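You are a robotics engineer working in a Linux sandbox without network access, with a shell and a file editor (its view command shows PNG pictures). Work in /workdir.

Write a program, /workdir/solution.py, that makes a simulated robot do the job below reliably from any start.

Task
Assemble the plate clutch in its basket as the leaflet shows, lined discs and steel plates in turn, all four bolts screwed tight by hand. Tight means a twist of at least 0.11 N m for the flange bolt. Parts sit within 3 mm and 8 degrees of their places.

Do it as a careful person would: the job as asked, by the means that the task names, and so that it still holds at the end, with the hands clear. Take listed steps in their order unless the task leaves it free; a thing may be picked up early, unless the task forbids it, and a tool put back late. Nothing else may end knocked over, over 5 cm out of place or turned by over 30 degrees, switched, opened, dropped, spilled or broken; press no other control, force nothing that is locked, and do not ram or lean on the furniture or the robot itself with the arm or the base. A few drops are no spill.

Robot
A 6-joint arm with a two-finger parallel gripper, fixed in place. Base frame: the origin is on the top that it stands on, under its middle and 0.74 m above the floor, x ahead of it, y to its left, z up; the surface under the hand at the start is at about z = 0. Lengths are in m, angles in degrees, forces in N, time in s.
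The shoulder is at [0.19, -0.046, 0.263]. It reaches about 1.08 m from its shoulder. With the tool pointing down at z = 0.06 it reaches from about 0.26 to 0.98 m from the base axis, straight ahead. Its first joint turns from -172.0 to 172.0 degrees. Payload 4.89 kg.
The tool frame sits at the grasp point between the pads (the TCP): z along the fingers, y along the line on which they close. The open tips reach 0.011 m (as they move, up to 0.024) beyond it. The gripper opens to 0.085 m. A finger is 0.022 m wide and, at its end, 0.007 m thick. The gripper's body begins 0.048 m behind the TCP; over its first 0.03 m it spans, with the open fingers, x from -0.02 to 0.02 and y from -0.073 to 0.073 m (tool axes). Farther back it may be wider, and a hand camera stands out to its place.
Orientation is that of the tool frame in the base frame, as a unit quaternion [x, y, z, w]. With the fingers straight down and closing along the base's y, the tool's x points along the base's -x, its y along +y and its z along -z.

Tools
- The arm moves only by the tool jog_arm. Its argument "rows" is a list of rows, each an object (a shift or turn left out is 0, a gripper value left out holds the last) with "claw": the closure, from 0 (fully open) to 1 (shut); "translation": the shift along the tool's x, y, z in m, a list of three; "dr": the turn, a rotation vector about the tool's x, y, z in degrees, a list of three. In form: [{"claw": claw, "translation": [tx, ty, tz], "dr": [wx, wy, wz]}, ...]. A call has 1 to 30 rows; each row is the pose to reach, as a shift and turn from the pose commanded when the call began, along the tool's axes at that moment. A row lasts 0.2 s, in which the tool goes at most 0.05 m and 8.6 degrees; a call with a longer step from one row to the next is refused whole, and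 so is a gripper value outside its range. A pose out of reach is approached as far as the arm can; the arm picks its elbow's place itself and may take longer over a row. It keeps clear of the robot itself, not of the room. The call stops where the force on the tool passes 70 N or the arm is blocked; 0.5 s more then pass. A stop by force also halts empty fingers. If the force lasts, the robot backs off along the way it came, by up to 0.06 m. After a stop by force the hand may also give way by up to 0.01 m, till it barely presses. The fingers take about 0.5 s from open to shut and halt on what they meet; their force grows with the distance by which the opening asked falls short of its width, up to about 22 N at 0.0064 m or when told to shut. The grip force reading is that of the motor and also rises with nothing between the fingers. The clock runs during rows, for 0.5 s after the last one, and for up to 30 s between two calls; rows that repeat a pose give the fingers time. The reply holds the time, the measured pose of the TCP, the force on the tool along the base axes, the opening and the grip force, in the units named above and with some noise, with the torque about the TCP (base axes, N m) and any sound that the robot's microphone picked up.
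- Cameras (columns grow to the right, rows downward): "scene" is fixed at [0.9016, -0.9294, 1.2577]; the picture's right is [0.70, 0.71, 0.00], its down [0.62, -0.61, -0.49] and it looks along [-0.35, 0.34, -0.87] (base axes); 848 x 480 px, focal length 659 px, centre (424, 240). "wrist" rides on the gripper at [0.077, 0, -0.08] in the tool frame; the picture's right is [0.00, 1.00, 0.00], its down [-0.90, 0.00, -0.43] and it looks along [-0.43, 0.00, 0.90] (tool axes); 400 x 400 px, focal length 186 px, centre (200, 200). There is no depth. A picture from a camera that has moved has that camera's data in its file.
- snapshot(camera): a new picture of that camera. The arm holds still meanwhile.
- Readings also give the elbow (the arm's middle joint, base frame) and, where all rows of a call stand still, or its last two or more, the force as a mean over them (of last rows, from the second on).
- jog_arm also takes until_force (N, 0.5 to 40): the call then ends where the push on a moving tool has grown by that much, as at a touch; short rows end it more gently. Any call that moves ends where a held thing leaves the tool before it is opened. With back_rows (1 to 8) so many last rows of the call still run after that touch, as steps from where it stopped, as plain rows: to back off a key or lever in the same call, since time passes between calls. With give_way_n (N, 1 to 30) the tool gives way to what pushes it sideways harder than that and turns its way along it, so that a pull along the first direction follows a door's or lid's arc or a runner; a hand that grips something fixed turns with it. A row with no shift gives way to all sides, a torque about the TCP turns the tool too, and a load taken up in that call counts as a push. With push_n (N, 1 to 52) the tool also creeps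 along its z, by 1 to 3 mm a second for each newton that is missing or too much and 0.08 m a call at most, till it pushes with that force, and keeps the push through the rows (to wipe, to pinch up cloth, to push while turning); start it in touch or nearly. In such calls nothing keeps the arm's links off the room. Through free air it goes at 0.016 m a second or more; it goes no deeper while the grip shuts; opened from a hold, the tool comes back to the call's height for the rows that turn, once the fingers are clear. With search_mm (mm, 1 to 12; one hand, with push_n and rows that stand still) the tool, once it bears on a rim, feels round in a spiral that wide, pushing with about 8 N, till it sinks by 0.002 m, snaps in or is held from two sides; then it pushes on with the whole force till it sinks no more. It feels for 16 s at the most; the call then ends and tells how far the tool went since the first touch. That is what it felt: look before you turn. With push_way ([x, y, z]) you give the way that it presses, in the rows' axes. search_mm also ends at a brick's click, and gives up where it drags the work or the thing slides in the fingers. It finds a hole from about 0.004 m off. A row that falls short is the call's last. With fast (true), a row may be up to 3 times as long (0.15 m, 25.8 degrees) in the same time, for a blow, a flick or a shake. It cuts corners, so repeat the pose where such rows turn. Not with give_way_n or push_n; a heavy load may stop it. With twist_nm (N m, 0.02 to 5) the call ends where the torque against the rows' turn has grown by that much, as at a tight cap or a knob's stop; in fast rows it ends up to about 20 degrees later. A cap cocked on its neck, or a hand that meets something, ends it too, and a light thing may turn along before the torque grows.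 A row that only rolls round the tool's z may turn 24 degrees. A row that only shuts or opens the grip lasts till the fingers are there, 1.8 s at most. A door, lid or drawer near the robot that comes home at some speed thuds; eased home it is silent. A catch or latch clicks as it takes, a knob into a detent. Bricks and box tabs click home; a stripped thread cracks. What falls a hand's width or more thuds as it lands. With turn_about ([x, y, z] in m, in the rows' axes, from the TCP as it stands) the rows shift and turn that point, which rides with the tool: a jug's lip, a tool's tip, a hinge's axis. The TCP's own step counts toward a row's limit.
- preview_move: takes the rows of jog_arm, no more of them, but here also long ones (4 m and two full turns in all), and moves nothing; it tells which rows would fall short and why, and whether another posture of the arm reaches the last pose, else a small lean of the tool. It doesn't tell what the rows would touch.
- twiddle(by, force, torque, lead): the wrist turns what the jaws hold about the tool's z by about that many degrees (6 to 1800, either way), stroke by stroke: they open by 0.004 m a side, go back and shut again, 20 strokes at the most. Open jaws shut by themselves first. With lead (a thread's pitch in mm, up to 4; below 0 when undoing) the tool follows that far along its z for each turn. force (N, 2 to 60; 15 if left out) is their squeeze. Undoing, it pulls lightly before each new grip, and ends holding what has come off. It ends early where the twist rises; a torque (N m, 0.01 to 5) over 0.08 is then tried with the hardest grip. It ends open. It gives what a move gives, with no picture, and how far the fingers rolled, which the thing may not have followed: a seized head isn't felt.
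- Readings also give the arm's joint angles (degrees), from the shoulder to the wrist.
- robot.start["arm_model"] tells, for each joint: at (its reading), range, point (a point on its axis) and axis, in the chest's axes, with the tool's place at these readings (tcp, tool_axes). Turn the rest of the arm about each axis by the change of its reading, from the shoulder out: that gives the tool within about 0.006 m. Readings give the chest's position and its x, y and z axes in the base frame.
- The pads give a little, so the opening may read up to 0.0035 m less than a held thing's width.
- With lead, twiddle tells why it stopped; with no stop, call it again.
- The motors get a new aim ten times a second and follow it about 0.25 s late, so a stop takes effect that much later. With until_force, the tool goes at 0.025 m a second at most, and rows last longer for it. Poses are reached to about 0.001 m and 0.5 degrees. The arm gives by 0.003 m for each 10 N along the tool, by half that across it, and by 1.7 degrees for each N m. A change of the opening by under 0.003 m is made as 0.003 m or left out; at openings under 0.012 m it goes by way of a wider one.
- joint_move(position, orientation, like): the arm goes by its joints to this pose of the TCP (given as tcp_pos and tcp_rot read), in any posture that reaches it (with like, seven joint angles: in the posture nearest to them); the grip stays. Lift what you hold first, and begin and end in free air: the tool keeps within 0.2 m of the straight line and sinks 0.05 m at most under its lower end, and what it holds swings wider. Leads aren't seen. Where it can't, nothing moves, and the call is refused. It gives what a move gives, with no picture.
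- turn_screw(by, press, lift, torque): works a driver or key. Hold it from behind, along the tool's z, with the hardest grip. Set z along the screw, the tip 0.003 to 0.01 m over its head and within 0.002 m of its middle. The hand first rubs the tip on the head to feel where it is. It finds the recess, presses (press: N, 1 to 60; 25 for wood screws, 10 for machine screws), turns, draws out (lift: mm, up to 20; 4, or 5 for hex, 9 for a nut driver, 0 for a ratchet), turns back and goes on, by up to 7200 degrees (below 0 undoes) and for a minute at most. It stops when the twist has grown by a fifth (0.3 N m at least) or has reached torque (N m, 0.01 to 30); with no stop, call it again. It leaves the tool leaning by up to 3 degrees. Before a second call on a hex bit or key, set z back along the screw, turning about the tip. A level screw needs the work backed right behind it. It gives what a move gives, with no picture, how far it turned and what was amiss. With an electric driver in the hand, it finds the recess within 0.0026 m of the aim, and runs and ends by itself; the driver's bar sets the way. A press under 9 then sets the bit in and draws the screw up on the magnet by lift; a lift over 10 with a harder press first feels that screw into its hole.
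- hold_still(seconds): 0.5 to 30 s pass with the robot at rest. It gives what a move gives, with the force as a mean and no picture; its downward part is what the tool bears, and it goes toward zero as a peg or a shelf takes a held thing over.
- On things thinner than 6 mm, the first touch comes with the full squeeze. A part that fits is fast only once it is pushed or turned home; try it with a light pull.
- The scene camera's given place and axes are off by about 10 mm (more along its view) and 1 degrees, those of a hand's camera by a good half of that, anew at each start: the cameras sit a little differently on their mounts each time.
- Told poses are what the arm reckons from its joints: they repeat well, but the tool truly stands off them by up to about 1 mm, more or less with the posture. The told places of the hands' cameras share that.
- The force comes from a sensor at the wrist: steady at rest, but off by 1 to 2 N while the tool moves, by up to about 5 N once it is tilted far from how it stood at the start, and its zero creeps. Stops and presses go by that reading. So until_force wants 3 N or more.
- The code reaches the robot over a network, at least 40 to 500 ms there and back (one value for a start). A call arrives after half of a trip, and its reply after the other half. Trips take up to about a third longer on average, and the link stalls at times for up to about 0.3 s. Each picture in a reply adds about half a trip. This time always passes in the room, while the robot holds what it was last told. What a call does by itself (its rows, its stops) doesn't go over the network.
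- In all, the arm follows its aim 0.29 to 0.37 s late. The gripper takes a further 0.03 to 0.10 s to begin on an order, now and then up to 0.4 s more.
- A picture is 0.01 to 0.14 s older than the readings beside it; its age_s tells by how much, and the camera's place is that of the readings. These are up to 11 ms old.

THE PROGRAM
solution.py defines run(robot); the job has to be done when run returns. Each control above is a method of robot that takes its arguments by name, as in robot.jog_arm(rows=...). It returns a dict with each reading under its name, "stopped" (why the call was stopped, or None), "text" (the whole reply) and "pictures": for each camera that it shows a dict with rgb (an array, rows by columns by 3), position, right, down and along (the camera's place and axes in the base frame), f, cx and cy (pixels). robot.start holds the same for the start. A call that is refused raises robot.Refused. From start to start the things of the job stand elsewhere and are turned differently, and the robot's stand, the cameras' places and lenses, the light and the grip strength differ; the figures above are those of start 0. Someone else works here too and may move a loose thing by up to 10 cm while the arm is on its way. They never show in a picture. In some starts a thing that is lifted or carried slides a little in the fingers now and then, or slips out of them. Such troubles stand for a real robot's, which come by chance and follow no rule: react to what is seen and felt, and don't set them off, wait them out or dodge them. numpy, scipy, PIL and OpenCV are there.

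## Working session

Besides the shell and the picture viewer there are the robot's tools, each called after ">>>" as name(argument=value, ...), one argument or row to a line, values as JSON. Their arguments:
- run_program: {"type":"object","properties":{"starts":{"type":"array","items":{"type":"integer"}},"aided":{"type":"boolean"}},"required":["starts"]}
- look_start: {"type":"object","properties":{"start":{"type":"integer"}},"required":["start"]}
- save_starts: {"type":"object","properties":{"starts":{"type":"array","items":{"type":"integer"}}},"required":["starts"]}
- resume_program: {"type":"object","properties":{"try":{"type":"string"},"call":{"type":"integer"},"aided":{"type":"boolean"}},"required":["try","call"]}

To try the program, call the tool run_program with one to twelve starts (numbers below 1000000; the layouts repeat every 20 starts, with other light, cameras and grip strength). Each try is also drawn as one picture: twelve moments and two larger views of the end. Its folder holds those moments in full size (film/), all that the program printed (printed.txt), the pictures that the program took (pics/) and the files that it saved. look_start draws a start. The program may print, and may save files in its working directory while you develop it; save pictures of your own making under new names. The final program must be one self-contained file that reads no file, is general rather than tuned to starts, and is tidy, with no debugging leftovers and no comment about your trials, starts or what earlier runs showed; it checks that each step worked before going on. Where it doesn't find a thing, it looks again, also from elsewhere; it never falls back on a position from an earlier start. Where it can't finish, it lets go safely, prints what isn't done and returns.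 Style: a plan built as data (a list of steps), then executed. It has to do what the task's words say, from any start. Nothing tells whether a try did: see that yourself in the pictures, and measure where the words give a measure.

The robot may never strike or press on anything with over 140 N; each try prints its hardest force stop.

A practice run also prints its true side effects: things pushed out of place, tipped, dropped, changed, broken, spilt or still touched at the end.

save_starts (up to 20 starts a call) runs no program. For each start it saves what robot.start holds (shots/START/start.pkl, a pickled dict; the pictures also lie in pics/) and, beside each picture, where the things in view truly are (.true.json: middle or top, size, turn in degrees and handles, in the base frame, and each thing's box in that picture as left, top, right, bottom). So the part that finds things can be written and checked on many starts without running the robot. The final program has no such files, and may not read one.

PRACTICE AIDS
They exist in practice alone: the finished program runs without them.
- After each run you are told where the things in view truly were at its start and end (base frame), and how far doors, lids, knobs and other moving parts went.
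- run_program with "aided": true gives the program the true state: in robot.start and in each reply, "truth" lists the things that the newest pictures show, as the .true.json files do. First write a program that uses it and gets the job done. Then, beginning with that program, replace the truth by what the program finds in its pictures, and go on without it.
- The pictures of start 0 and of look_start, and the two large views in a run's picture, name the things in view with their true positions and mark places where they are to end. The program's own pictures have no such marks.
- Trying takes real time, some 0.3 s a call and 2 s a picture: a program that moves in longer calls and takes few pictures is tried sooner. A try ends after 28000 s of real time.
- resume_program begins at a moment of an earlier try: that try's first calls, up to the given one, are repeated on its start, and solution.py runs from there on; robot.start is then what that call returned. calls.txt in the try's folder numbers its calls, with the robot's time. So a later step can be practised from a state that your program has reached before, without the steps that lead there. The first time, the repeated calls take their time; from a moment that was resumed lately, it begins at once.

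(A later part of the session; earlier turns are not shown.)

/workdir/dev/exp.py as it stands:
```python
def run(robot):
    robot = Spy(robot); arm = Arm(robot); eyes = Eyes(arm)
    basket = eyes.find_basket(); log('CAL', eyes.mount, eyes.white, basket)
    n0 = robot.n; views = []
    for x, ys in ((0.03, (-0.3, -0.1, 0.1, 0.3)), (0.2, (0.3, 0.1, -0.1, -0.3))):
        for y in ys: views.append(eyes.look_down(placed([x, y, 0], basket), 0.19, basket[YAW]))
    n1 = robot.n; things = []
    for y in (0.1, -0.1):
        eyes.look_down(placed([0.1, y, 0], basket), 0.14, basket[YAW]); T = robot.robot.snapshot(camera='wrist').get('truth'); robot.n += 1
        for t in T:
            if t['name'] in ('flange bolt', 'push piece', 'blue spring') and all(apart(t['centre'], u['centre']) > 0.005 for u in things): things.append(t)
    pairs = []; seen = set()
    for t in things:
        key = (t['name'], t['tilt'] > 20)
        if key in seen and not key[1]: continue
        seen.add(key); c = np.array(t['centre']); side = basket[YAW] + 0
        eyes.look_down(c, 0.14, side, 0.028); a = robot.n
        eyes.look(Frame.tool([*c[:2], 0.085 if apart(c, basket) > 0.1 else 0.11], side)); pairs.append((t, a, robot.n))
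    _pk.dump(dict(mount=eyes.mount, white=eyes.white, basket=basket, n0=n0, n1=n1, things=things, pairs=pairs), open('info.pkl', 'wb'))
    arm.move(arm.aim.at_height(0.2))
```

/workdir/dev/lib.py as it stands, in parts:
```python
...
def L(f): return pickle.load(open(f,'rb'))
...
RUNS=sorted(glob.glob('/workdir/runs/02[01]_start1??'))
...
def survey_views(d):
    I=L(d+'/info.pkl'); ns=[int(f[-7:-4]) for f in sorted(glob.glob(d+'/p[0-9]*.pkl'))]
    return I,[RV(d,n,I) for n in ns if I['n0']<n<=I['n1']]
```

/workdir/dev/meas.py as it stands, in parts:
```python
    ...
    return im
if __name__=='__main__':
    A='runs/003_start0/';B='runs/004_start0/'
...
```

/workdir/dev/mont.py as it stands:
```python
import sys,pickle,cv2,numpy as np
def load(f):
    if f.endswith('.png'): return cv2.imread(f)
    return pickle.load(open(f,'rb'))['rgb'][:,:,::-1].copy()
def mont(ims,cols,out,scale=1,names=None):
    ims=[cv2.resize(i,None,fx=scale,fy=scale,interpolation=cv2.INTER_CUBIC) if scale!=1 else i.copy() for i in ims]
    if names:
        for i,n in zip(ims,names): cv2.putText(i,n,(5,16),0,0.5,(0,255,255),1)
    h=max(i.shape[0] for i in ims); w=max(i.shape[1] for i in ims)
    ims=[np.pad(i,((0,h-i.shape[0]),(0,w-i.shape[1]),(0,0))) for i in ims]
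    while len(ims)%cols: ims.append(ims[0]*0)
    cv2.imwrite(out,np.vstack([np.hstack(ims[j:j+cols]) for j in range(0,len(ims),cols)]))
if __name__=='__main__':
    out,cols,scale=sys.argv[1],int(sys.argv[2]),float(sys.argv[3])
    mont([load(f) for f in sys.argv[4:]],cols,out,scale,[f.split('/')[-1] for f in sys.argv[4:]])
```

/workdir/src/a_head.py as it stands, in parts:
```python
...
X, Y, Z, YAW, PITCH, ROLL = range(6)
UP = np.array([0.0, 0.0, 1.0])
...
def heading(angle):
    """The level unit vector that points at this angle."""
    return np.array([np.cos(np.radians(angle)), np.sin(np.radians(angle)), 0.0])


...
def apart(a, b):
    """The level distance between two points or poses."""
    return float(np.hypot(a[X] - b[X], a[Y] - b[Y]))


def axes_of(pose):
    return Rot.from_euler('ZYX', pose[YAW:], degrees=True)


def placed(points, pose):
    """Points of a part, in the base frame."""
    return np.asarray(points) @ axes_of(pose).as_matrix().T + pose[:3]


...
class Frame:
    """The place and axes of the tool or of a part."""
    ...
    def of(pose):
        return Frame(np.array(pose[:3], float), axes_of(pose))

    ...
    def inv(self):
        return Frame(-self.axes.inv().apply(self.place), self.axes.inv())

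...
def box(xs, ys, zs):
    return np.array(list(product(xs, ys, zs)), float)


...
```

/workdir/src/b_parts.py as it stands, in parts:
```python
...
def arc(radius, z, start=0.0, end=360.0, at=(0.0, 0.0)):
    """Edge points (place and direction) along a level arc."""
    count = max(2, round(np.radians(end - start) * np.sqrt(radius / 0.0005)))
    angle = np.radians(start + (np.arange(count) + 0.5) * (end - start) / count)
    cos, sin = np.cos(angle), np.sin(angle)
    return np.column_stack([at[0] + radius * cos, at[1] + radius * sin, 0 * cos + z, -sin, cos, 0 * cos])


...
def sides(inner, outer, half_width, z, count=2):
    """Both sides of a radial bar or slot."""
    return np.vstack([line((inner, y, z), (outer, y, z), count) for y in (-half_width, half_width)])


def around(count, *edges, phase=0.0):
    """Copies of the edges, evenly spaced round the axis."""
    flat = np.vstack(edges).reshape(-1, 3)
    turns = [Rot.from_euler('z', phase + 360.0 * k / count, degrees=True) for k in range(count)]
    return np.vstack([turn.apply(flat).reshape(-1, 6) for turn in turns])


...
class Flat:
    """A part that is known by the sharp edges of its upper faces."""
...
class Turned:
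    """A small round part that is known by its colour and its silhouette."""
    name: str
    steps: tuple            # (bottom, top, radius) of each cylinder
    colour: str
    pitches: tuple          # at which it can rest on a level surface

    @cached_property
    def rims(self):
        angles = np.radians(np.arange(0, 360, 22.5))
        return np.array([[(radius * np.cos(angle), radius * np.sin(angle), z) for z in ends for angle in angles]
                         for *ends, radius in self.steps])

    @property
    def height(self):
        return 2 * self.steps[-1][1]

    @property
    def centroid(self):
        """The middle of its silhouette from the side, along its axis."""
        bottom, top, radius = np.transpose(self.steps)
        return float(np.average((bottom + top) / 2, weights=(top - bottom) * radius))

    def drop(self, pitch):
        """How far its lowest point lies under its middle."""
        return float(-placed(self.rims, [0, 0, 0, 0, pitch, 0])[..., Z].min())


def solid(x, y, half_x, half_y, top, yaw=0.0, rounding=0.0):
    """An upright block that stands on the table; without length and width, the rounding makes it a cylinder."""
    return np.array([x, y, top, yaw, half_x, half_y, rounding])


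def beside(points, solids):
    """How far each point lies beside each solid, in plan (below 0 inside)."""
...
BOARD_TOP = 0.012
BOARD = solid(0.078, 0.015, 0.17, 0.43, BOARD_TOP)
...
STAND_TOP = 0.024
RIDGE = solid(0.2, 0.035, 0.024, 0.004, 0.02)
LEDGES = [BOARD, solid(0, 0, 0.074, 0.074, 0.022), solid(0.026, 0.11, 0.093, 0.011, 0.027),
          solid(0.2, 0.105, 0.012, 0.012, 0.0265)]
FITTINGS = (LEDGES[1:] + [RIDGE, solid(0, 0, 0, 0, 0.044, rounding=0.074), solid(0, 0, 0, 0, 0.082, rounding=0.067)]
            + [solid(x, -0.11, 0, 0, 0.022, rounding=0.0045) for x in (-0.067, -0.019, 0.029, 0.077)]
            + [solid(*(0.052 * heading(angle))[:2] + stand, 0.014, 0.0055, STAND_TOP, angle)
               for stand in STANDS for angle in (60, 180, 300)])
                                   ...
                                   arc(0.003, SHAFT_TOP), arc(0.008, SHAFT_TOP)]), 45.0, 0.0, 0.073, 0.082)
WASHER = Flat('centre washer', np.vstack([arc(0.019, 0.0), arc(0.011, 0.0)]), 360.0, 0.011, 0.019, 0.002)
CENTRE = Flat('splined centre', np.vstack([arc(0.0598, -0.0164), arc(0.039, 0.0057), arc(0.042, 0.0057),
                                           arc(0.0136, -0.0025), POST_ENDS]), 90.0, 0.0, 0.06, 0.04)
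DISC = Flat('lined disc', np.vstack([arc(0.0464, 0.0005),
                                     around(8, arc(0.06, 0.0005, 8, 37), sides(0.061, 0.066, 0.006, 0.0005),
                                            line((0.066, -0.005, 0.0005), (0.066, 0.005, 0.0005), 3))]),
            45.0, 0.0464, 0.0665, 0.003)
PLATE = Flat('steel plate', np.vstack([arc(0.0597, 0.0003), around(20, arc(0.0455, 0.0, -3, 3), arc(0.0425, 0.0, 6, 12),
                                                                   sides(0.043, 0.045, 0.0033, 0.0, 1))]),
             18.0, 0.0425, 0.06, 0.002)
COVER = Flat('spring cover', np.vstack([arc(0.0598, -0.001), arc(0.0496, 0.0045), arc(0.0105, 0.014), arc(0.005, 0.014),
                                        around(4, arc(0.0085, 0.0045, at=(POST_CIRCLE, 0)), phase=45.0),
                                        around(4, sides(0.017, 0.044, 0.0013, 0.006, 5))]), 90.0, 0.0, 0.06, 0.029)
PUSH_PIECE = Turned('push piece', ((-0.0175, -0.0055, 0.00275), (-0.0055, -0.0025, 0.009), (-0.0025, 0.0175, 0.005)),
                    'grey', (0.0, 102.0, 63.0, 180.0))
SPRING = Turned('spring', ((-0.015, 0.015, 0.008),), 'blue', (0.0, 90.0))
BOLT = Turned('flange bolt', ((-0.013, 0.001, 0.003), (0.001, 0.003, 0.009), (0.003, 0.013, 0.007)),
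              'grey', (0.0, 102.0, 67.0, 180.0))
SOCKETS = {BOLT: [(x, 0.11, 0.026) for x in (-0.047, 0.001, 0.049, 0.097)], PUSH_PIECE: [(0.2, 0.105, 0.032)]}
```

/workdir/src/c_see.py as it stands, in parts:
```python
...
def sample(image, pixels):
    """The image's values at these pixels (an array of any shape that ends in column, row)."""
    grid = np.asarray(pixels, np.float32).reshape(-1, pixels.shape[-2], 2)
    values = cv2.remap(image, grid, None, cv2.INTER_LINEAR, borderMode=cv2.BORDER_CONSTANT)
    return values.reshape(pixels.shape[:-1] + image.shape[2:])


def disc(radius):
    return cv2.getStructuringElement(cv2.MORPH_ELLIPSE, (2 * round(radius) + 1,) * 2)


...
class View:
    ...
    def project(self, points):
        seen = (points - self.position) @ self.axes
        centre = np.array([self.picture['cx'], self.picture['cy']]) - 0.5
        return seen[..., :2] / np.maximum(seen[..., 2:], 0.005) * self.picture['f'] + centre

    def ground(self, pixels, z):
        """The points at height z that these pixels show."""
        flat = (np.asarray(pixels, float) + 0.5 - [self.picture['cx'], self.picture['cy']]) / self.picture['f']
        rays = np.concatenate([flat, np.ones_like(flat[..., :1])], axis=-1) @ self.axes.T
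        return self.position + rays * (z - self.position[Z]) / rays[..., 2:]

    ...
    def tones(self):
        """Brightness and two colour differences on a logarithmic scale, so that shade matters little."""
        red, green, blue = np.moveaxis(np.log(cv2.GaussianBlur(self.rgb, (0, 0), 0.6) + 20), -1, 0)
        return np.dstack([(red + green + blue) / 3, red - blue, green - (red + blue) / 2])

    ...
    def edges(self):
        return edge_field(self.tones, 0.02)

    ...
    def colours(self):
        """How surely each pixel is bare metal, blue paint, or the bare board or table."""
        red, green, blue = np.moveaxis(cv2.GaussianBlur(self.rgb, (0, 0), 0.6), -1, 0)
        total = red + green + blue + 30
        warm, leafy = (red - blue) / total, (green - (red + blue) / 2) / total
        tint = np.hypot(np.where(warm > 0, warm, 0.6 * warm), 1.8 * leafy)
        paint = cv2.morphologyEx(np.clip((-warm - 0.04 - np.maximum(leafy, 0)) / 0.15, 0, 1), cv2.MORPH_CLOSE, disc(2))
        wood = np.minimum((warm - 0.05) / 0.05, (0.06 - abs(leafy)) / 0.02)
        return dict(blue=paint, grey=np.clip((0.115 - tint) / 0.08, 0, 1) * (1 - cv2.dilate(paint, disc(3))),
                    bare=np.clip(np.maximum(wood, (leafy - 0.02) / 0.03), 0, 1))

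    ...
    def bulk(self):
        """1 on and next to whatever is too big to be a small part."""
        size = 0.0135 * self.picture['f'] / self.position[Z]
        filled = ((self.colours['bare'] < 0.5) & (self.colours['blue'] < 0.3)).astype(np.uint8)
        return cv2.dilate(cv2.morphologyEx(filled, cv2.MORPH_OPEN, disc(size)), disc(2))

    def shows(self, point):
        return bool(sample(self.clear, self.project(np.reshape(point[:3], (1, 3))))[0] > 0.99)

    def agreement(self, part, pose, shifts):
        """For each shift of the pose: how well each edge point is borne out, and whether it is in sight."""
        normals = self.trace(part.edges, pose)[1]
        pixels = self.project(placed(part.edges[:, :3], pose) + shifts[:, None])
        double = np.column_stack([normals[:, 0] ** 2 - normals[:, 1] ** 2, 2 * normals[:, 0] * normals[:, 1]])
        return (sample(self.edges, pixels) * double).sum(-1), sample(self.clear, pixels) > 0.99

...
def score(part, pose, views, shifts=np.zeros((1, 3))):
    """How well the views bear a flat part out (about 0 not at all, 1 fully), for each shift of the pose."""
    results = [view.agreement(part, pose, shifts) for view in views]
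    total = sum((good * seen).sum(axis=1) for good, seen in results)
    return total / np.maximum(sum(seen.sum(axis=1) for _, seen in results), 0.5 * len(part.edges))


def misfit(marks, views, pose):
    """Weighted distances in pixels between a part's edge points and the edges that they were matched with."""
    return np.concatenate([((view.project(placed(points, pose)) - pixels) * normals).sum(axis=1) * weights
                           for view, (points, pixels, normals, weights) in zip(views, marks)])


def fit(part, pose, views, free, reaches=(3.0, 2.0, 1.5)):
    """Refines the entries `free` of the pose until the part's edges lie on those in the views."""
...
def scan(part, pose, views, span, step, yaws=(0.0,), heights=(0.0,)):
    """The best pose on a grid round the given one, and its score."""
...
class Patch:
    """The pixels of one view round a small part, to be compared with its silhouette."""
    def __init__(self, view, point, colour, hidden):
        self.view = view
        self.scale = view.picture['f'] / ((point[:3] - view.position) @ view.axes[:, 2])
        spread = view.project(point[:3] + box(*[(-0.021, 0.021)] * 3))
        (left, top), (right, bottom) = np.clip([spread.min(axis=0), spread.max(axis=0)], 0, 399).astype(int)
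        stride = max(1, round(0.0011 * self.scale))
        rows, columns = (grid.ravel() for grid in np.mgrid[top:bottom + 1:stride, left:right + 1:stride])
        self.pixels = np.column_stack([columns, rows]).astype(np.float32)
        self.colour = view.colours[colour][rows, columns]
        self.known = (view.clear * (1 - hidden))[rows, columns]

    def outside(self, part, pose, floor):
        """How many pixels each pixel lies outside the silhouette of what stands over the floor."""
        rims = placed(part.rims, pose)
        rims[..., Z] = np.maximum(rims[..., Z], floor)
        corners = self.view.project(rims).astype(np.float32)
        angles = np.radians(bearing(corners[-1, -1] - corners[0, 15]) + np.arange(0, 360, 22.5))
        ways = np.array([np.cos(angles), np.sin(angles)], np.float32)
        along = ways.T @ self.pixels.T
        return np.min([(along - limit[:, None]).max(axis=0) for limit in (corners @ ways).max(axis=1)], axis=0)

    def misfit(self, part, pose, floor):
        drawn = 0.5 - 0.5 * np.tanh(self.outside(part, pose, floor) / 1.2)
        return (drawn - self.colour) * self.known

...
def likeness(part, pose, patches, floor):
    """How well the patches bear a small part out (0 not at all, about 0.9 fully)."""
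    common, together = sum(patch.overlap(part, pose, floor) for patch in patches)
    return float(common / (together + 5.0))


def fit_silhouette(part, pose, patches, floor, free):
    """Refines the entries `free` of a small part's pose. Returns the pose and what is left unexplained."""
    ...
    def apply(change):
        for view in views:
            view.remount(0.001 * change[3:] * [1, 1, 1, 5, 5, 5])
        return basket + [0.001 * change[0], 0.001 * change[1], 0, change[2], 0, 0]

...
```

View /workdir/v/a.png

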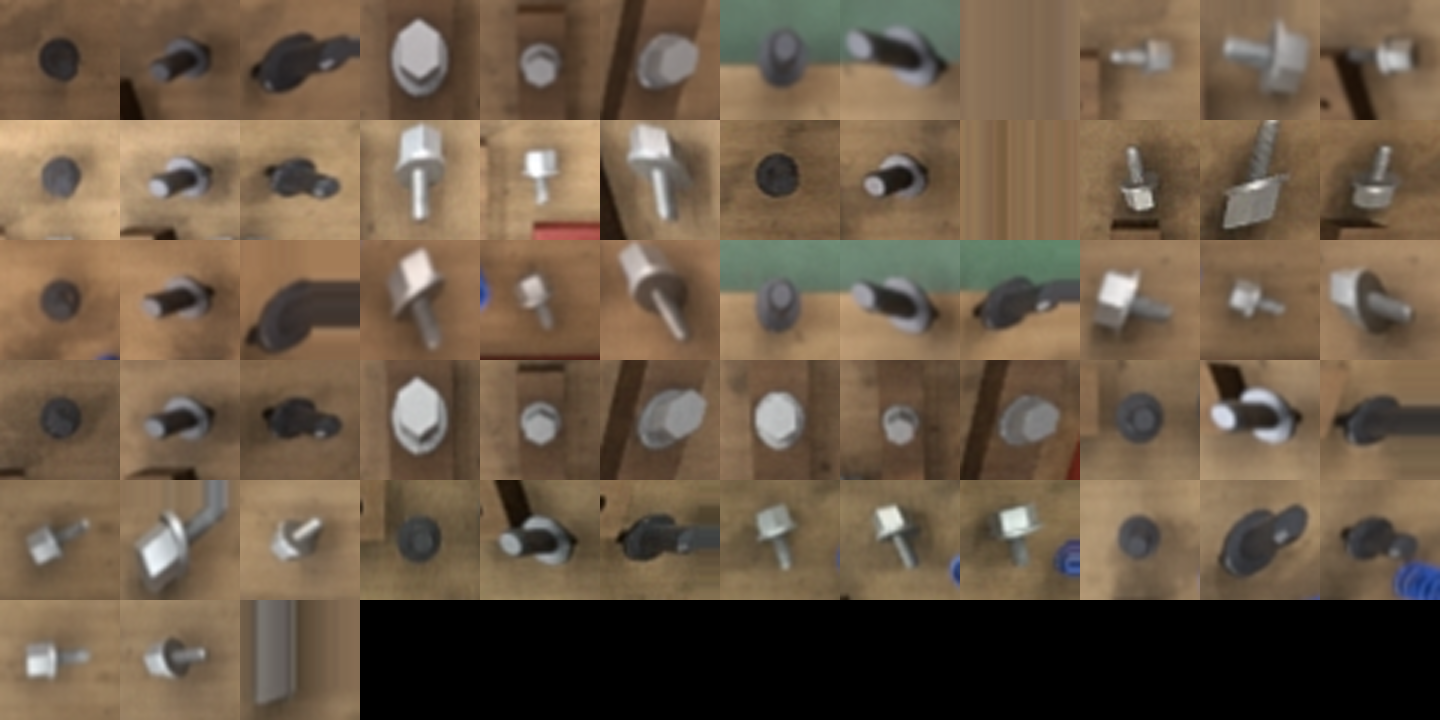

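```bash
cd /workdir && python3 - <<'E'
import re
p='src/b_parts.py'; s=open(p).read()
s=s.replace("""DISC = Flat('lined disc', np.vstack([arc(0.0464, 0.0005),
""","""DISC = Flat('lined disc', np.vstack([arc(0.0464, 0.0005), around(24, sides(0.05, 0.056, 0.0011, 0.001, 1)),
""")
s=s.replace("""    colour: str
    pitches: tuple          # at which it can rest on a level surface
""","""    colour: str
    shade: int              # -1 if it is darker than the board, 1 if it is lighter
    pitches: tuple          # at which it can rest on a level surface
""")
s=s.replace("'grey', (0.0, 102.0, 63.0, 180.0))","'grey', -1, (0.0, 102.0, 63.0, 180.0))").replace("'blue', (0.0, 90.0))","'blue', 0, (0.0, 90.0))").replace("'grey', (0.0, 102.0, 67.0, 180.0))","'grey', 1, (0.0, 102.0, 67.0, 180.0))")
open(p,'w').write(s)
p='src/c_see.py'; s=open(p).read()
s=s.replace('''"""How surely each pixel is bare metal, blue paint, or the bare board or table."""''','''"""How surely each pixel is grey metal, blue paint, the green table, or bare (table or board)."""''')
s=s.replace("""        return dict(blue=paint, grey=np.clip((0.115 - tint) / 0.08, 0, 1) * (1 - cv2.dilate(paint, disc(3))),
                    bare=np.clip(np.maximum(wood, (leafy - 0.02) / 0.03), 0, 1))""","""        table = np.clip((leafy - 0.02) / 0.03, 0, 1) * (green > red)
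        return dict(blue=paint, grey=np.clip((0.115 - tint) / 0.08, 0, 1) * (1 - cv2.dilate(paint, disc(3))),
                    green=table, bare=np.clip(np.maximum(wood, table), 0, 1))""")
s=s.replace("""        self.known = (view.clear * (1 - hidden))[rows, columns]
""","""        self.known = (view.clear * (1 - hidden))[rows, columns]
        self.tone, self.bare = view.tones[rows, columns, 0], view.colours['bare'][rows, columns]
""")
s=s.replace('''    def outside(self, part, pose, floor):''','''    def shade(self):
        """How much lighter the coloured pixels are than the bare ones, on a logarithmic scale."""
        inner, outer = self.colour * self.known > 0.7, self.bare * self.known > 0.7
        return np.median(self.tone[inner]) - np.median(self.tone[outer]) if inner.any() and outer.any() else 0.0

    def outside(self, part, pose, floor):''')
open(p,'w').write(s)
E
cat > src/e_bench.py <<'E'
# ---------------------------------------------------------------- what lies where

@dataclass(eq=False)
class Thing:
    """A loose part, where it was last seen and how surely."""
    part: object
    pose: np.ndarray
    sureness: float = 1.0

    @property
    def axis(self):
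        return axes_of(self.pose).apply(UP)

    @property
    def upright(self):
        return self.axis[Z] > 0.9

    def solids(self):
        part, (x, y, z) = self.part, self.pose[:3]
        if isinstance(part, Turned):
            return [solid(*placed([0, 0, along], self.pose)[:2], 0, 0, z + along * self.axis[Z]
                          + radius * np.hypot(*self.axis[:2]), rounding=radius * (1 if self.upright else 0.9))
                    for *ends, radius in part.steps for along in np.linspace(*ends, 3)]
        if part.bore < 0.02:
            return [solid(x, y, 0, 0, z + part.height / 2, rounding=part.radius)]
        middle, half = (part.radius + part.bore) / 2, (part.radius - part.bore) / 2
        return [solid(*placed(middle * heading(angle) + part.height / 2 * UP, self.pose)[:2], half, 0.012,
                      placed(middle * heading(angle), self.pose)[Z] + part.height / 2, self.pose[YAW] + angle)
                for angle in range(0, 360, 20)]

    def paint(self, mask, view):
        """Fills the pixels that it covers in this view."""
        def fill(image, points, value):
            corners = np.rint(view.project(placed(points, self.pose))).clip(-3000, 3000).astype(np.int32)
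            cv2.fillConvexPoly(image, cv2.convexHull(corners), value)

        own = np.zeros_like(mask)
        if isinstance(self.part, Turned):
            for rims in self.part.rims:
                fill(own, rims, 1)
        else:
            low = -self.part.height / 2
            fill(own, np.vstack([self.part.edges, arc(self.part.radius, low)])[:, :3], 1)
            if self.part.bore:
                fill(own, arc(self.part.bore - 0.001, 0.0)[:, :3], 0)
        mask |= cv2.dilate(own, disc(2))


def nearest(views, point, count=3):
    """The views that show the point best."""
    return sorted(views, key=lambda view: (not view.shows(point), np.linalg.norm(view.position - point[:3])
                                           + apart(view.position, point)))[:count]


def freedoms(pose):
    """What is left open about a small part's pose: one that stands has only its place."""
    return (X, Y, Z, YAW, PITCH) if 20 < pose[PITCH] < 160 else (X, Y)


class Bench:
    """The board with its fittings, the loose parts on and round it, and whatever stands behind it."""

    def __init__(self, basket):
        self.basket, self.things, self.walls = basket, [], []
        self.ledges, self.fittings = self.on_board(LEDGES), self.on_board(FITTINGS)

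    def on_board(self, solids):
        solids = np.array(solids)
        solids[:, :3] = placed(solids[:, :3], self.basket)
        solids[:, YAW] += self.basket[YAW]
        return solids

    def floor(self, point):
        """The height of the surface that a thing at this point rests on."""
        return float(np.max(self.ledges[:, Z] * (beside(point[:3], self.ledges) < 0)))

    def solids(self, near, without=None):
        """Everything within a hand's reach of the point that the gripper has to keep clear of."""
        solids = np.vstack([self.ledges[:1], self.fittings, *self.walls]
                           + [thing.solids() for thing in self.things if thing is not without])
        return solids[beside(near[:3], solids) < 0.25]

    def find_walls(self, views):
        """Notes what stands behind the board, as steps that rise backward from where the green table ends."""
        xs = np.arange(BOARD[X] - BOARD[4] - 0.012, -0.3, -0.003)
        self.walls = []
        for y in np.arange(-0.54, 0.55, 0.02):
            points = placed(box(xs, (y,), (0.0,)), self.basket)
            green = np.max([sample(view.colours['green'] * view.clear, view.project(points)) for view in views], axis=0)
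            taken = np.convolve(green < 0.5, np.ones(12), 'valid') == 12
            if taken.any():
                self.walls += list(self.on_board([solid(xs[taken.argmax()] - 0.012 * k - 0.05, y, 0.05, 0.01,
                                                        0.008 + 0.02 * k) for k in range(8)]))

    def refresh(self, views, middle=None, radius=np.inf):
        """Replaces what is known within the radius of the middle by what these views show there."""
        middle = placed(BOARD[:3], self.basket) if middle is None else middle

        def within(points):
            return ((np.linalg.norm(points[..., :2] - middle[:2], axis=-1) < radius)
                    & (np.linalg.norm(points[..., :2] - self.basket[:2], axis=-1) > 0.065)
                    & (beside(points[..., :3], self.ledges[:1])[..., 0] < 0.12))

        self.things = [thing for thing in self.things if not within(thing.pose)]
        self.find_flat(views, within)
        self.find_small(views, within)

    def find_flat(self, views, within):
        """Looks for circles, then tries each flat part on them."""
        ticks = np.arange(-0.6, 0.6, 0.003)
        grid = placed(BOARD[:3] * [1, 1, 0] + box(ticks, ticks, (0.0,)), self.basket)
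        grid = grid[within(grid)]
        for radius, parts in ((0.06, (DISC, PLATE, COVER, CENTRE)), (0.019, (WASHER,))):
            circle = Flat('circle', arc(radius, 0.0)[::2], 360.0, 0.0, radius, 0.0)
            for z in (0.0235, 0.015):
                total, count = np.zeros(len(grid)), np.zeros(len(grid))
                for view in views:
                    near = np.flatnonzero(np.linalg.norm(grid[:, :2] - view.position[:2], axis=1) < 0.7 * view.position[Z])
                    if len(near):
                        under = np.array([*view.position[:2], 0, 0, 0, 0])
                        good, seen = view.agreement(circle, under, grid[near] - under[:3] + z * UP)
                        total[near] += (good * seen).sum(axis=1)
                        count[near] += seen.sum(axis=1)
                peaks, misses = total / np.maximum(count, 0.8 * len(circle.edges)), 0
                while misses < 3:
                    for thing in self.things:
                        if isinstance(thing.part, Flat):
                            peaks[np.linalg.norm(grid[:, :2] - thing.pose[:2], axis=1) < thing.part.radius + 0.01] = 0
                    if peaks.max(initial=0) < 0.25:
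                        break
                    point = grid[peaks.argmax()] + z * UP
                    thing = max((self.try_flat(part, point, views) for part in parts), key=lambda found: found.sureness)
                    if thing.sureness > 0.55:
                        self.things.append(thing)
                    else:
                        misses += 1
                    peaks[np.linalg.norm(grid[:, :2] - point[:2], axis=1) < 0.012] = 0

    def try_flat(self, part, point, views):
        """The best fit of a flat part whose outer edge is centred near this point."""
        views = nearest(views, point, 2)
        pose = np.array([*point[:2], point[Z] - (CENTRE.edges[0, Z] if part is CENTRE else 0.0), 0, 0, 0])
        yaws = (0.0,) if part is WASHER else np.arange(0, part.period, 3.0 if part in (DISC, PLATE) else 5.0)
        pose = scan(part, pose, views, 0.004, 0.002, yaws, (-0.003, 0.0, 0.003))[0]
        pose = self.rested(part, fit(part, pose, views, (X, Y, Z, YAW), (3.0, 1.5)), views)
        return Thing(part, pose, float(score(part, pose, views)[0]))

    @staticmethod
    def rested(part, pose, views):
        """The pose of a flat part, set exactly on the surface that it seems to lie on."""
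        heights = part.height / 2 + np.array([0.0, BOARD_TOP, RIDGE[Z] if part is WASHER else STAND_TOP])
        height = heights[np.argmin(abs(heights - pose[Z]))]
        if abs(height - pose[Z]) > 0.004 or np.hypot(pose[PITCH], pose[ROLL]) > 3.0:
            return pose
        return fit(part, [pose[X], pose[Y], height, pose[YAW], 0, 0], views, (X, Y, YAW), (2.0, 1.5))

    def hidden(self, view, colour, without=None):
        """1 where the view cannot tell whether a small part of this colour is there."""
        mask = view.bulk.copy()
        for thing in self.things:
            if isinstance(thing.part, Flat):
                thing.paint(mask, view)
        if colour == 'blue':
            mask[cv2.dilate(view.colours['blue'], disc(1)) > 0.3] = 0
        for thing in self.things:
            if isinstance(thing.part, Turned) and thing is not without:
                thing.paint(mask, view)
        return mask

    def on_table(self, point, view):
        """Whether the point lies on the board or has the green table round it."""
        ring = view.project(arc(0.022, 0.0, at=point[:2])[:, :3])
        return self.floor(point) > 0 or sample(view.colours['green'], ring).mean() > 0.3

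    def find_small(self, views, within):
        """Explains the grey and blue blobs one by one, those seen from straight above first."""
        for colour, parts in (('blue', (SPRING,)), ('grey', (BOLT, PUSH_PIECE))):
            hidden, tried = {view: self.hidden(view, colour) for view in views}, []
            while True:
                blobs = [(view, pixel, point) for view in views for pixel, point in self.blobs(view, colour, hidden[view])
                         if within(point) and all(apart(point, other) > 0.012 for other in tried)
                         and apart(point, view.position) < 0.8 * view.position[Z] and self.on_table(point, view)]
                if not blobs:
                    break
                view, pixel, point = min(blobs, key=lambda blob: apart(blob[2], blob[0].position) / blob[0].position[Z])
                tried.append(point)
                thing = self.try_small(parts, view, pixel, [Patch(other, point, colour, hidden[other])
                                                            for other in nearest(views, point)])
                if thing.sureness > 0.5:
                    self.things.append(thing)
                    for other in views:
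                        thing.paint(hidden[other], other)

    @staticmethod
    def blobs(view, colour, hidden):
        """The pixels and rough places of the patches of this colour that are as big as a small part."""
        mask = ((view.colours[colour] * view.clear > 0.6) & (hidden == 0)).astype(np.uint8)
        _, _, boxes, middles = cv2.connectedComponentsWithStats(cv2.morphologyEx(mask, cv2.MORPH_OPEN, disc(1)))
        points = view.ground(middles, 0.022)
        depths = (points - view.position) @ view.axes[:, 2]
        areas = boxes[:, cv2.CC_STAT_AREA] * (depths / view.picture['f']) ** 2
        keep = (areas > 7e-5) & (areas < 1.5e-3) & (depths > 0)
        return zip(middles[keep], points[keep])

    def try_small(self, parts, view, pixel, patches):
        """The small part and pose that explain the blob at this pixel best."""
        shade = np.clip(np.mean([patch.shade() for patch in patches]) + 0.03, -0.3, 0.3)
        top = self.floor(view.ground(pixel, 0.022))
        floors = {top, min(top, BOARD_TOP), self.floor(view.ground(pixel, 0.008))}
        guesses = []
        for part in parts:
            for pitch, floor in product(part.pitches, floors):
                yaws = range(0, 360, 20) if 0 < pitch < 180 else (0,)
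                guesses.append((part, floor, [np.array([0, 0, floor + part.drop(pitch), yaw, pitch, 0]) for yaw in yaws]))
            for socket in placed(np.reshape(SOCKETS.get(part, []), (-1, 3)), self.basket):
                if apart(socket, view.ground(pixel, socket[Z] + 0.008)) < 0.008:
                    guesses.append((part, self.floor(socket), [np.array([0, 0, socket[Z], 0, 0, 0])]))
        rough = []
        for part, floor, poses in guesses:
            for pose in poses:
                centroid = placed([0, 0, part.centroid], pose)
                pose[:2] = (view.ground(pixel, centroid[Z]) - centroid)[:2]
            costs = [sum((patch.misfit(part, pose, floor) ** 2).sum() for patch in patches) for pose in poses]
            rough.append((min(costs) * np.exp(-1.5 * shade * part.shade), part, floor, poses[np.argmin(costs)]))
        fine = [(*fit_silhouette(part, pose, patches, floor, freedoms(pose)), part, floor)
                for _, part, floor, pose in sorted(rough, key=lambda guess: guess[0])[:4]]
        pose, _, part, floor = min(fine, key=lambda guess: guess[1] * np.exp(-1.5 * shade * guess[2].shade))
        return Thing(part, pose, likeness(part, pose, patches, floor))


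E
cat > dev/t3.py <<'E'
from lib import *
import time
NM={'centre washer':WASHER,'splined centre':CENTRE,'lined disc':DISC,'toothed steel plate':PLATE,'spring cover':COVER,'push piece':PUSH_PIECE,'blue spring':SPRING,'flange bolt':BOLT}
def alltruth(d,nmax):
    T=[]
    for f in sorted(glob.glob(d+'/p[0-9]*.pkl')):
        if int(f[-7:-4])<=nmax:
            T+=[t for t in L(f)['truth'] if t['name'] in NM and all(apart(t['centre'],u['centre'])>0.004 for u in T)]
    return T
def report(b,T):
    out=[]; err=[]; socks=placed(SOCKETS[BOLT],b.basket); lo={}
    for th in b.things:
        u=min(T,key=lambda u:apart(u['centre'],th.pose)); e=(th.pose[:3]-u['centre'])*1000
        if np.linalg.norm(e)>10:
            if not(th.part is BOLT and th.upright and min(np.linalg.norm(socks-th.pose[:3],axis=1))<0.003): out.append(f'EXTRA {th.part.name} {(Frame.of(b.basket).inv().apply(th.pose[:3])*1000).round()} {th.pose[3:5].round()} {th.sureness:.2f}')
        elif NM[u['name']] is not th.part or abs(th.pose[PITCH]-u['tilt'])>10 or abs(e).max()>2: out.append(f'BAD {u["name"]} t{u["tilt"]} as {th.part.name} {e.round(1)} {th.pose[3:5].round()}')
        else: err.append(e); k=th.part.name[:3]; lo[k]=min(lo.get(k,1),round(th.sureness,2))
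    out+=[f'MISS {u["name"]} {u["centre"]}' for u in T if all(apart(u['centre'],th.pose)>0.01 for th in b.things)]
    return [len(b.things),np.std(err,0).round(1),' '.join(f'{k}{v}' for k,v in sorted(lo.items())),*out]
if __name__=='__main__':
  for d in [RUNS[int(a)] for a in sys.argv[1:]] or RUNS:
    I,vs=survey_views(d); b=Bench(I['basket']); t=time.time(); b.refresh(vs); t=time.time()-t
    print(d[-3:],'t %.0f'%t,*report(b,alltruth(d,I['n1'])),sep=' | ')
E
(python3 dev/t3.py 0 1 2 3 4 & python3 dev/t3.py 5 6 7 8 9; wait) 2>&1 | cut -c1-500
```

```text
117 | t 16 | 32 | [0.3 0.4 0.2] | cen0.93 fla0.87 lin0.82 pus0.62 spl0.77 spr0.65 ste0.68 | EXTRA flange bolt [ 290. -101.   10.] [263. 105.] 0.58 | EXTRA flange bolt [289. 313.   9.] [300. 105.] 0.50 | EXTRA flange bolt [288. -73.   9.] [ 62. 109.] 0.51 | EXTRA flange bolt [ 288. -141.   10.] [ 45. 120.] 0.51 | EXTRA flange bolt [ 288. -255.   10.] [ 77. 113.] 0.51 | EXTRA push piece [292. 340.  10.] [104.  54.] 0.66 | EXTRA flange bolt [295. 160.  11.] [193. 104.] 0.53 | EXTRA flange bolt [291
100 | t 21 | 31 | [0.5 0.4 0.2] | cen0.93 fla0.74 lin0.79 pus0.74 spl0.71 spr0.62 ste0.66 | EXTRA flange bolt [ 161. -152.   25.] [  0. 180.] 0.51 | EXTRA flange bolt [290. 333.  13.] [0. 0.] 0.60 | EXTRA flange bolt [295. 353.   8.] [-6. 71.] 0.61 | EXTRA flange bolt [295.  44.   9.] [240.  72.] 0.58 | EXTRA flange bolt [ 116. -174.   21.] [71. 97.] 0.50 | EXTRA flange bolt [293. 183.  11.] [104. 115.] 0.56 | EXTRA flange bolt [-132.   49.   10.] [97. 98.] 0.57 | EXTRA flange bolt [-131.   79. 
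101 | t 17 | 38 | [0.4 0.4 0.3] | cen0.93 fla0.76 lin0.79 pus0.67 spl0.79 spr0.64 ste0.68 | EXTRA flange bolt [  35. -173.   22.] [117. 100.] 0.50 | EXTRA flange bolt [ 287. -130.   10.] [286. 105.] 0.51 | EXTRA flange bolt [300. 330.   8.] [126.  61.] 0.63 | EXTRA flange bolt [295. 350.   9.] [200. 109.] 0.65 | EXTRA flange bolt [295. 155.  11.] [162. 107.] 0.50 | EXTRA flange bolt [289.   5.  13.] [0. 0.] 0.55 | EXTRA flange bolt [-86. 122.  21.] [260. 110.] 0.79 | EXTRA flange bolt [296.  41.
102 | t 17 | 37 | [0.2 0.3 0.2] | cen0.92 fla0.75 lin0.83 pus0.62 spl0.77 spr0.66 ste0.74 | EXTRA flange bolt [289. 307.  13.] [0. 0.] 0.51 | EXTRA push piece [290. 329.  10.] [107.  70.] 0.68 | EXTRA flange bolt [ 288. -141.   10.] [ 50. 114.] 0.51 | EXTRA flange bolt [102.  37.  21.] [174. 105.] 0.70 | EXTRA flange bolt [289. 348.  13.] [0. 0.] 0.54 | EXTRA push piece [290. 207.   7.] [95. 99.] 0.55 | EXTRA flange bolt [-139.   63.   11.] [96. 97.] 0.60 | EXTRA flange bolt [-137.   89.    9.] 
103 | t 15 | 32 | [0.6 0.6 0.4] | cen0.92 fla0.71 lin0.77 pus0.62 spl0.69 spr0.65 ste0.67 | EXTRA flange bolt [  36. -173.   23.] [114. 100.] 0.50 | EXTRA flange bolt [289. 339.   8.] [262.  72.] 0.58 | EXTRA flange bolt [290.  51.  10.] [  5. 125.] 0.56 | EXTRA flange bolt [ 289. -142.   13.] [0. 0.] 0.54 | EXTRA flange bolt [288.   7.  13.] [0. 0.] 0.53 | EXTRA flange bolt [295.  31.   9.] [170. 102.] 0.52 | EXTRA flange bolt [-132.  129.    7.] [42. 66.] 0.79 | EXTRA flange bolt [ 298. -451. 
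108 | t 19 | 31 | [0.4 0.5 0.2] | cen0.93 lin0.76 pus0.74 spl0.79 spr0.6 ste0.69 | EXTRA flange bolt [-20. 136.  21.] [289.  96.] 0.77 | EXTRA flange bolt [292. 331.   8.] [104.  63.] 0.67 | EXTRA flange bolt [288.  52.   9.] [293.  94.] 0.52 | EXTRA flange bolt [288. 347.  13.] [0. 0.] 0.58 | BAD flange bolt t100 as flange bolt [-1.   2.1 -0.6] [ 76. 101.] | EXTRA flange bolt [-86. 113.  22.] [274. 103.] 0.74 | EXTRA flange bolt [294. 184.   9.] [139.  55.] 0.54 | EXTRA flange bolt [290. 213.  
110 | t 18 | 32 | [0.3 0.4 0.2] | cen0.93 fla0.74 lin0.8 pus0.7 spl0.75 spr0.75 ste0.71 | EXTRA flange bolt [  3. 142.  21.] [215. 110.] 0.81 | EXTRA flange bolt [ -53. -246.   21.] [271.  95.] 0.50 | EXTRA flange bolt [289.  58.   7.] [277.  92.] 0.57 | EXTRA flange bolt [ -51. -174.   21.] [110. 100.] 0.50 | EXTRA flange bolt [-85. 124.  22.] [ 63. 108.] 0.78 | EXTRA flange bolt [288. 194.   7.] [92. 71.] 0.55 | EXTRA flange bolt [ -65. -217.   22.] [140.  98.] 0.54 | EXTRA flange bolt [286. 4
112 | t 20 | 25 | [0.4 0.3 0.2] | cen0.93 fla0.76 lin0.82 pus0.71 spl0.8 spr0.66 ste0.71 | EXTRA flange bolt [ 293. -294.   13.] [  0. 180.] 0.50 | EXTRA push piece [287. 322.   8.] [91. 88.] 0.61 | EXTRA flange bolt [287. 461.   9.] [69. 99.] 0.51 | EXTRA flange bolt [-164.   91.    8.] [86. 72.] 0.58 | EXTRA flange bolt [-163.   59.    7.] [93. 76.] 0.62 | EXTRA flange bolt [-163.  124.    9.] [257. 101.] 0.61 | EXTRA flange bolt [-158.  -39.   10.] [259. 103.] 0.57 | EXTRA flange bolt [-158. 
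116 | t 17 | 35 | [0.3 0.3 0.4] | cen0.93 fla0.75 lin0.84 pus0.69 spl0.78 spr0.66 ste0.71 | EXTRA flange bolt [ 289. -107.    9.] [ 53. 112.] 0.51 | EXTRA push piece [290. 325.   9.] [86. 97.] 0.58 | EXTRA flange bolt [291.  40.  13.] [  0. 180.] 0.54 | EXTRA flange bolt [297. 153.  10.] [180.  66.] 0.50 | EXTRA flange bolt [292. 181.   9.] [126.  45.] 0.55 | EXTRA flange bolt [-118.  169.   13.] [  0. 180.] 0.61 | EXTRA flange bolt [-133.  119.    9.] [87. 78.] 0.58 | EXTRA flange bolt [-133.  
119 | t 16 | 33 | [0.5 0.3 0.2] | cen0.92 fla0.67 lin0.7 pus0.69 spl0.76 spr0.65 ste0.68 | EXTRA push piece [288. 329.  10.] [99. 76.] 0.66 | EXTRA flange bolt [289. 123.   8.] [70. 76.] 0.53 | EXTRA flange bolt [289.  47.   9.] [287.  98.] 0.51 | EXTRA flange bolt [289. 181.  10.] [ 88. 103.] 0.50 | EXTRA flange bolt [293. -17.   9.] [253. 111.] 0.50 | EXTRA flange bolt [-130.   26.    9.] [259.  79.] 0.58 | EXTRA flange bolt [-125.   52.    9.] [ 75. 103.] 0.66 | EXTRA flange bolt [ 289. -441.
```

```bash
cd /workdir && python3 - <<'E'
p='src/e_bench.py'; s=open(p).read()
a=s.index("    def find_walls(self, views):"); b=s.index("    def find_flat(self")
s=s[:a]+'''    def map_table(self, views):
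        """Maps the open top, and what stands behind the board as steps that rise from where the top ends."""
        points = placed(box(MAP, MAP, (0.0,)), self.basket).reshape(len(MAP), len(MAP), 3)
        green = np.max([sample(view.colours['green'] * view.clear, view.project(points)) for view in views], axis=0)
        top = (green > 0.5) | (beside(points, self.ledges[:1])[..., 0] < 0.003)
        top = cv2.morphologyEx(top.astype(np.uint8), cv2.MORPH_OPEN, disc(1))
        self.top = cv2.morphologyEx(top, cv2.MORPH_CLOSE, disc(9))
        behind = np.flatnonzero(MAP < 0)[::-1]
        ends = MAP[behind[self.top[behind].argmin(axis=0)]]
        self.walls = self.on_board([solid(x - 0.012 * k - 0.05, y, 0.05, 0.01, 0.008 + 0.02 * k)
                                    for x, y in zip(ends[::6], MAP[::6]) if abs(y) < 0.44 for k in range(8)])

    def on_top(self, points):
        """Whether these points lie over the open top, outside the basket."""
        local = Frame.of(self.basket).inv().apply(points[..., :3])
        cells = np.rint((local[..., :2] - MAP[0]) / (MAP[1] - MAP[0])).clip(0, len(MAP) - 1).astype(int)
        return (self.top[cells[..., X], cells[..., Y]] > 0) & (np.hypot(local[..., X], local[..., Y]) > 0.065)

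    def refresh(self, views, middle=None, radius=np.inf):
        """Replaces what is known within the radius of the middle by what these views show there."""
        middle = self.basket if middle is None else middle

        def within(points):
            return (np.linalg.norm(points[..., :2] - middle[:2], axis=-1) < radius) & self.on_top(points)

        self.things = [thing for thing in self.things if apart(thing.pose, middle) > radius]
        self.find_flat(views, within)
        self.find_small(views, within)

'''+s[b:]
s=s.replace("""        ticks = np.arange(-0.6, 0.6, 0.003)
        grid = placed(BOARD[:3] * [1, 1, 0] + box(ticks, ticks, (0.0,)), self.basket)
""","""        grid = placed(box(MAP, MAP, (0.0,)), self.basket)
""")
a=s.index("    def on_table(self"); b=s.index("    def find_small(self")
s=s[:a]+s[b:]
s=s.replace(""" < 0.8 * view.position[Z] and self.on_table(point, view)]""",""" < 0.8 * view.position[Z]]""")
s=s.replace("""                if thing.sureness > 0.5:
                    self.things.append(thing)
                    for""","""                if thing.sureness > 0.5 and self.on_top(thing.pose):
                    self.things.append(thing)
                    for""")
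s=s.replace("self.basket, self.things, self.walls = basket, [], []","self.basket, self.things, self.top, self.walls = basket, [], None, None")
s=s.replace("self.fittings, *self.walls]","self.fittings, self.walls]")
s=s.replace("""@dataclass(eq=False)
class Thing:""","""MAP = np.arange(-0.6, 0.6, 0.003)       # the grid round the basket that the bench is mapped on


@dataclass(eq=False)
class Thing:""")
open(p,'w').write(s)
p='dev/t3.py'; s=open(p).read()
s=s.replace("t=time.time(); b.refresh(vs)","t=time.time(); b.map_table(vs); cv2.imwrite(f'v/top{d[-3:]}.png',b.top[100:330]*255); b.refresh(vs)")
open(p,'w').write(s)
E
(python3 dev/t3.py 0 1 2 3 4 & python3 dev/t3.py 5 6 7 8 9; wait) 2>&1 | cut -c1-600; python3 dev/mont.py v/a.png 4 1 v/top1??.png
```

```text
108 | t 14 | 17 | [0.4 0.5 0.2] | cen0.93 lin0.76 pus0.74 spl0.79 spr0.6 ste0.69 | EXTRA flange bolt [-20. 136.  21.] [289.  96.] 0.77 | BAD flange bolt t100 as flange bolt [-1.   2.1 -0.6] [ 76. 101.] | EXTRA flange bolt [-86. 113.  22.] [274. 103.] 0.74 | EXTRA flange bolt [-142.   51.   11.] [105. 101.] 0.54 | MISS lined disc [0.337, -0.626, 0.026] | MISS lined disc [0.337, -0.77, 0.026] | MISS lined disc [0.507, -0.626, 0.026]
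110 | t 11 | 21 | [0.3 0.4 0.2] | cen0.93 fla0.74 lin0.79 pus0.7 spl0.75 spr0.75 ste0.71 | EXTRA flange bolt [ -16. -296.   21.] [ 21. 107.] 0.50 | EXTRA flange bolt [  3. 142.  21.] [215. 110.] 0.81 | EXTRA flange bolt [ -46. -312.   20.] [182.  72.] 0.51 | EXTRA flange bolt [-85. 124.  22.] [ 63. 108.] 0.78 | EXTRA flange bolt [265. 512.   9.] [162.  94.] 0.62 | MISS lined disc [0.287, -0.77, 0.026]
112 | t 15 | 16 | [0.4 0.3 0.2] | cen0.93 fla0.76 lin0.82 pus0.71 spl0.8 spr0.66 ste0.71 | MISS lined disc [0.287, -0.626, 0.026] | MISS lined disc [0.287, -0.77, 0.026] | MISS lined disc [0.457, -0.626, 0.026]
116 | t 14 | 18 | [0.3 0.3 0.4] | cen0.93 fla0.75 lin0.8 pus0.69 spl0.78 spr0.66 ste0.71 | EXTRA flange bolt [-118.  169.   13.] [  0. 180.] 0.61 | EXTRA push piece [ 69. 517.   8.] [157. 130.] 0.67 | MISS lined disc [0.337, -0.576, 0.026] | MISS lined disc [0.337, -0.72, 0.026]
119 | t 17 | 20 | [0.5 0.3 0.2] | cen0.92 fla0.67 lin0.7 pus0.69 spl0.76 spr0.65 ste0.68 | EXTRA flange bolt [-130.   26.    9.] [259.  79.] 0.58 | EXTRA flange bolt [-133.    4.    8.] [251.  67.] 0.61 | MISS lined disc [0.237, -0.626, 0.026]
117 | t 14 | 18 | [0.3 0.4 0.2] | cen0.93 fla0.87 lin0.82 pus0.62 spl0.77 spr0.65 ste0.68 | EXTRA flange bolt [-151.   42.   10.] [262.  98.] 0.62 | MISS lined disc [0.237, -0.626, 0.026] | MISS lined disc [0.237, -0.77, 0.026]
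100 | t 14 | 18 | [0.5 0.4 0.2] | cen0.93 fla0.74 lin0.79 pus0.74 spl0.71 spr0.62 ste0.66 | EXTRA flange bolt [ 161. -152.   25.] [  0. 180.] 0.51 | EXTRA flange bolt [ 116. -174.   21.] [71. 97.] 0.50 | MISS lined disc [0.337, -0.576, 0.026] | MISS lined disc [0.337, -0.72, 0.026] | MISS lined disc [0.507, -0.576, 0.026]
101 | t 14 | 18 | [0.4 0.4 0.3] | cen0.93 fla0.76 lin0.79 pus0.67 spl0.79 spr0.64 ste0.68 | EXTRA flange bolt [  35. -173.   22.] [117. 100.] 0.50 | EXTRA flange bolt [-86. 122.  21.] [260. 110.] 0.79 | MISS lined disc [0.287, -0.626, 0.026] | MISS lined disc [0.287, -0.77, 0.026]
102 | t 18 | 19 | [0.2 0.3 0.2] | cen0.92 fla0.75 lin0.83 pus0.62 spl0.77 spr0.66 ste0.74 | EXTRA flange bolt [102.  37.  21.] [174. 105.] 0.70 | EXTRA flange bolt [-139.   63.   11.] [96. 97.] 0.60 | EXTRA flange bolt [-142.   31.   10.] [99. 96.] 0.60 | MISS lined disc [0.287, -0.626, 0.026] | MISS lined disc [0.287, -0.77, 0.026]
103 | t 15 | 22 | [0.6 0.6 0.4] | cen0.92 fla0.71 lin0.77 pus0.62 spl0.69 spr0.65 ste0.67 | EXTRA flange bolt [  36. -173.   23.] [114. 100.] 0.50 | EXTRA flange bolt [-132.  129.    7.] [42. 66.] 0.79 | EXTRA flange bolt [-145. -164.   13.] [0. 0.] 0.63 | EXTRA flange bolt [-159.  -60.   12.] [258. 101.] 0.57 | EXTRA flange bolt [-160.  -39.   13.] [0. 0.] 0.54 | EXTRA flange bolt [-172.   72.   13.] [265.  98.] 0.60 | MISS lined disc [0.287, -0.626, 0.026] | MISS lined disc [0.287, -0.77, 0.026]
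```

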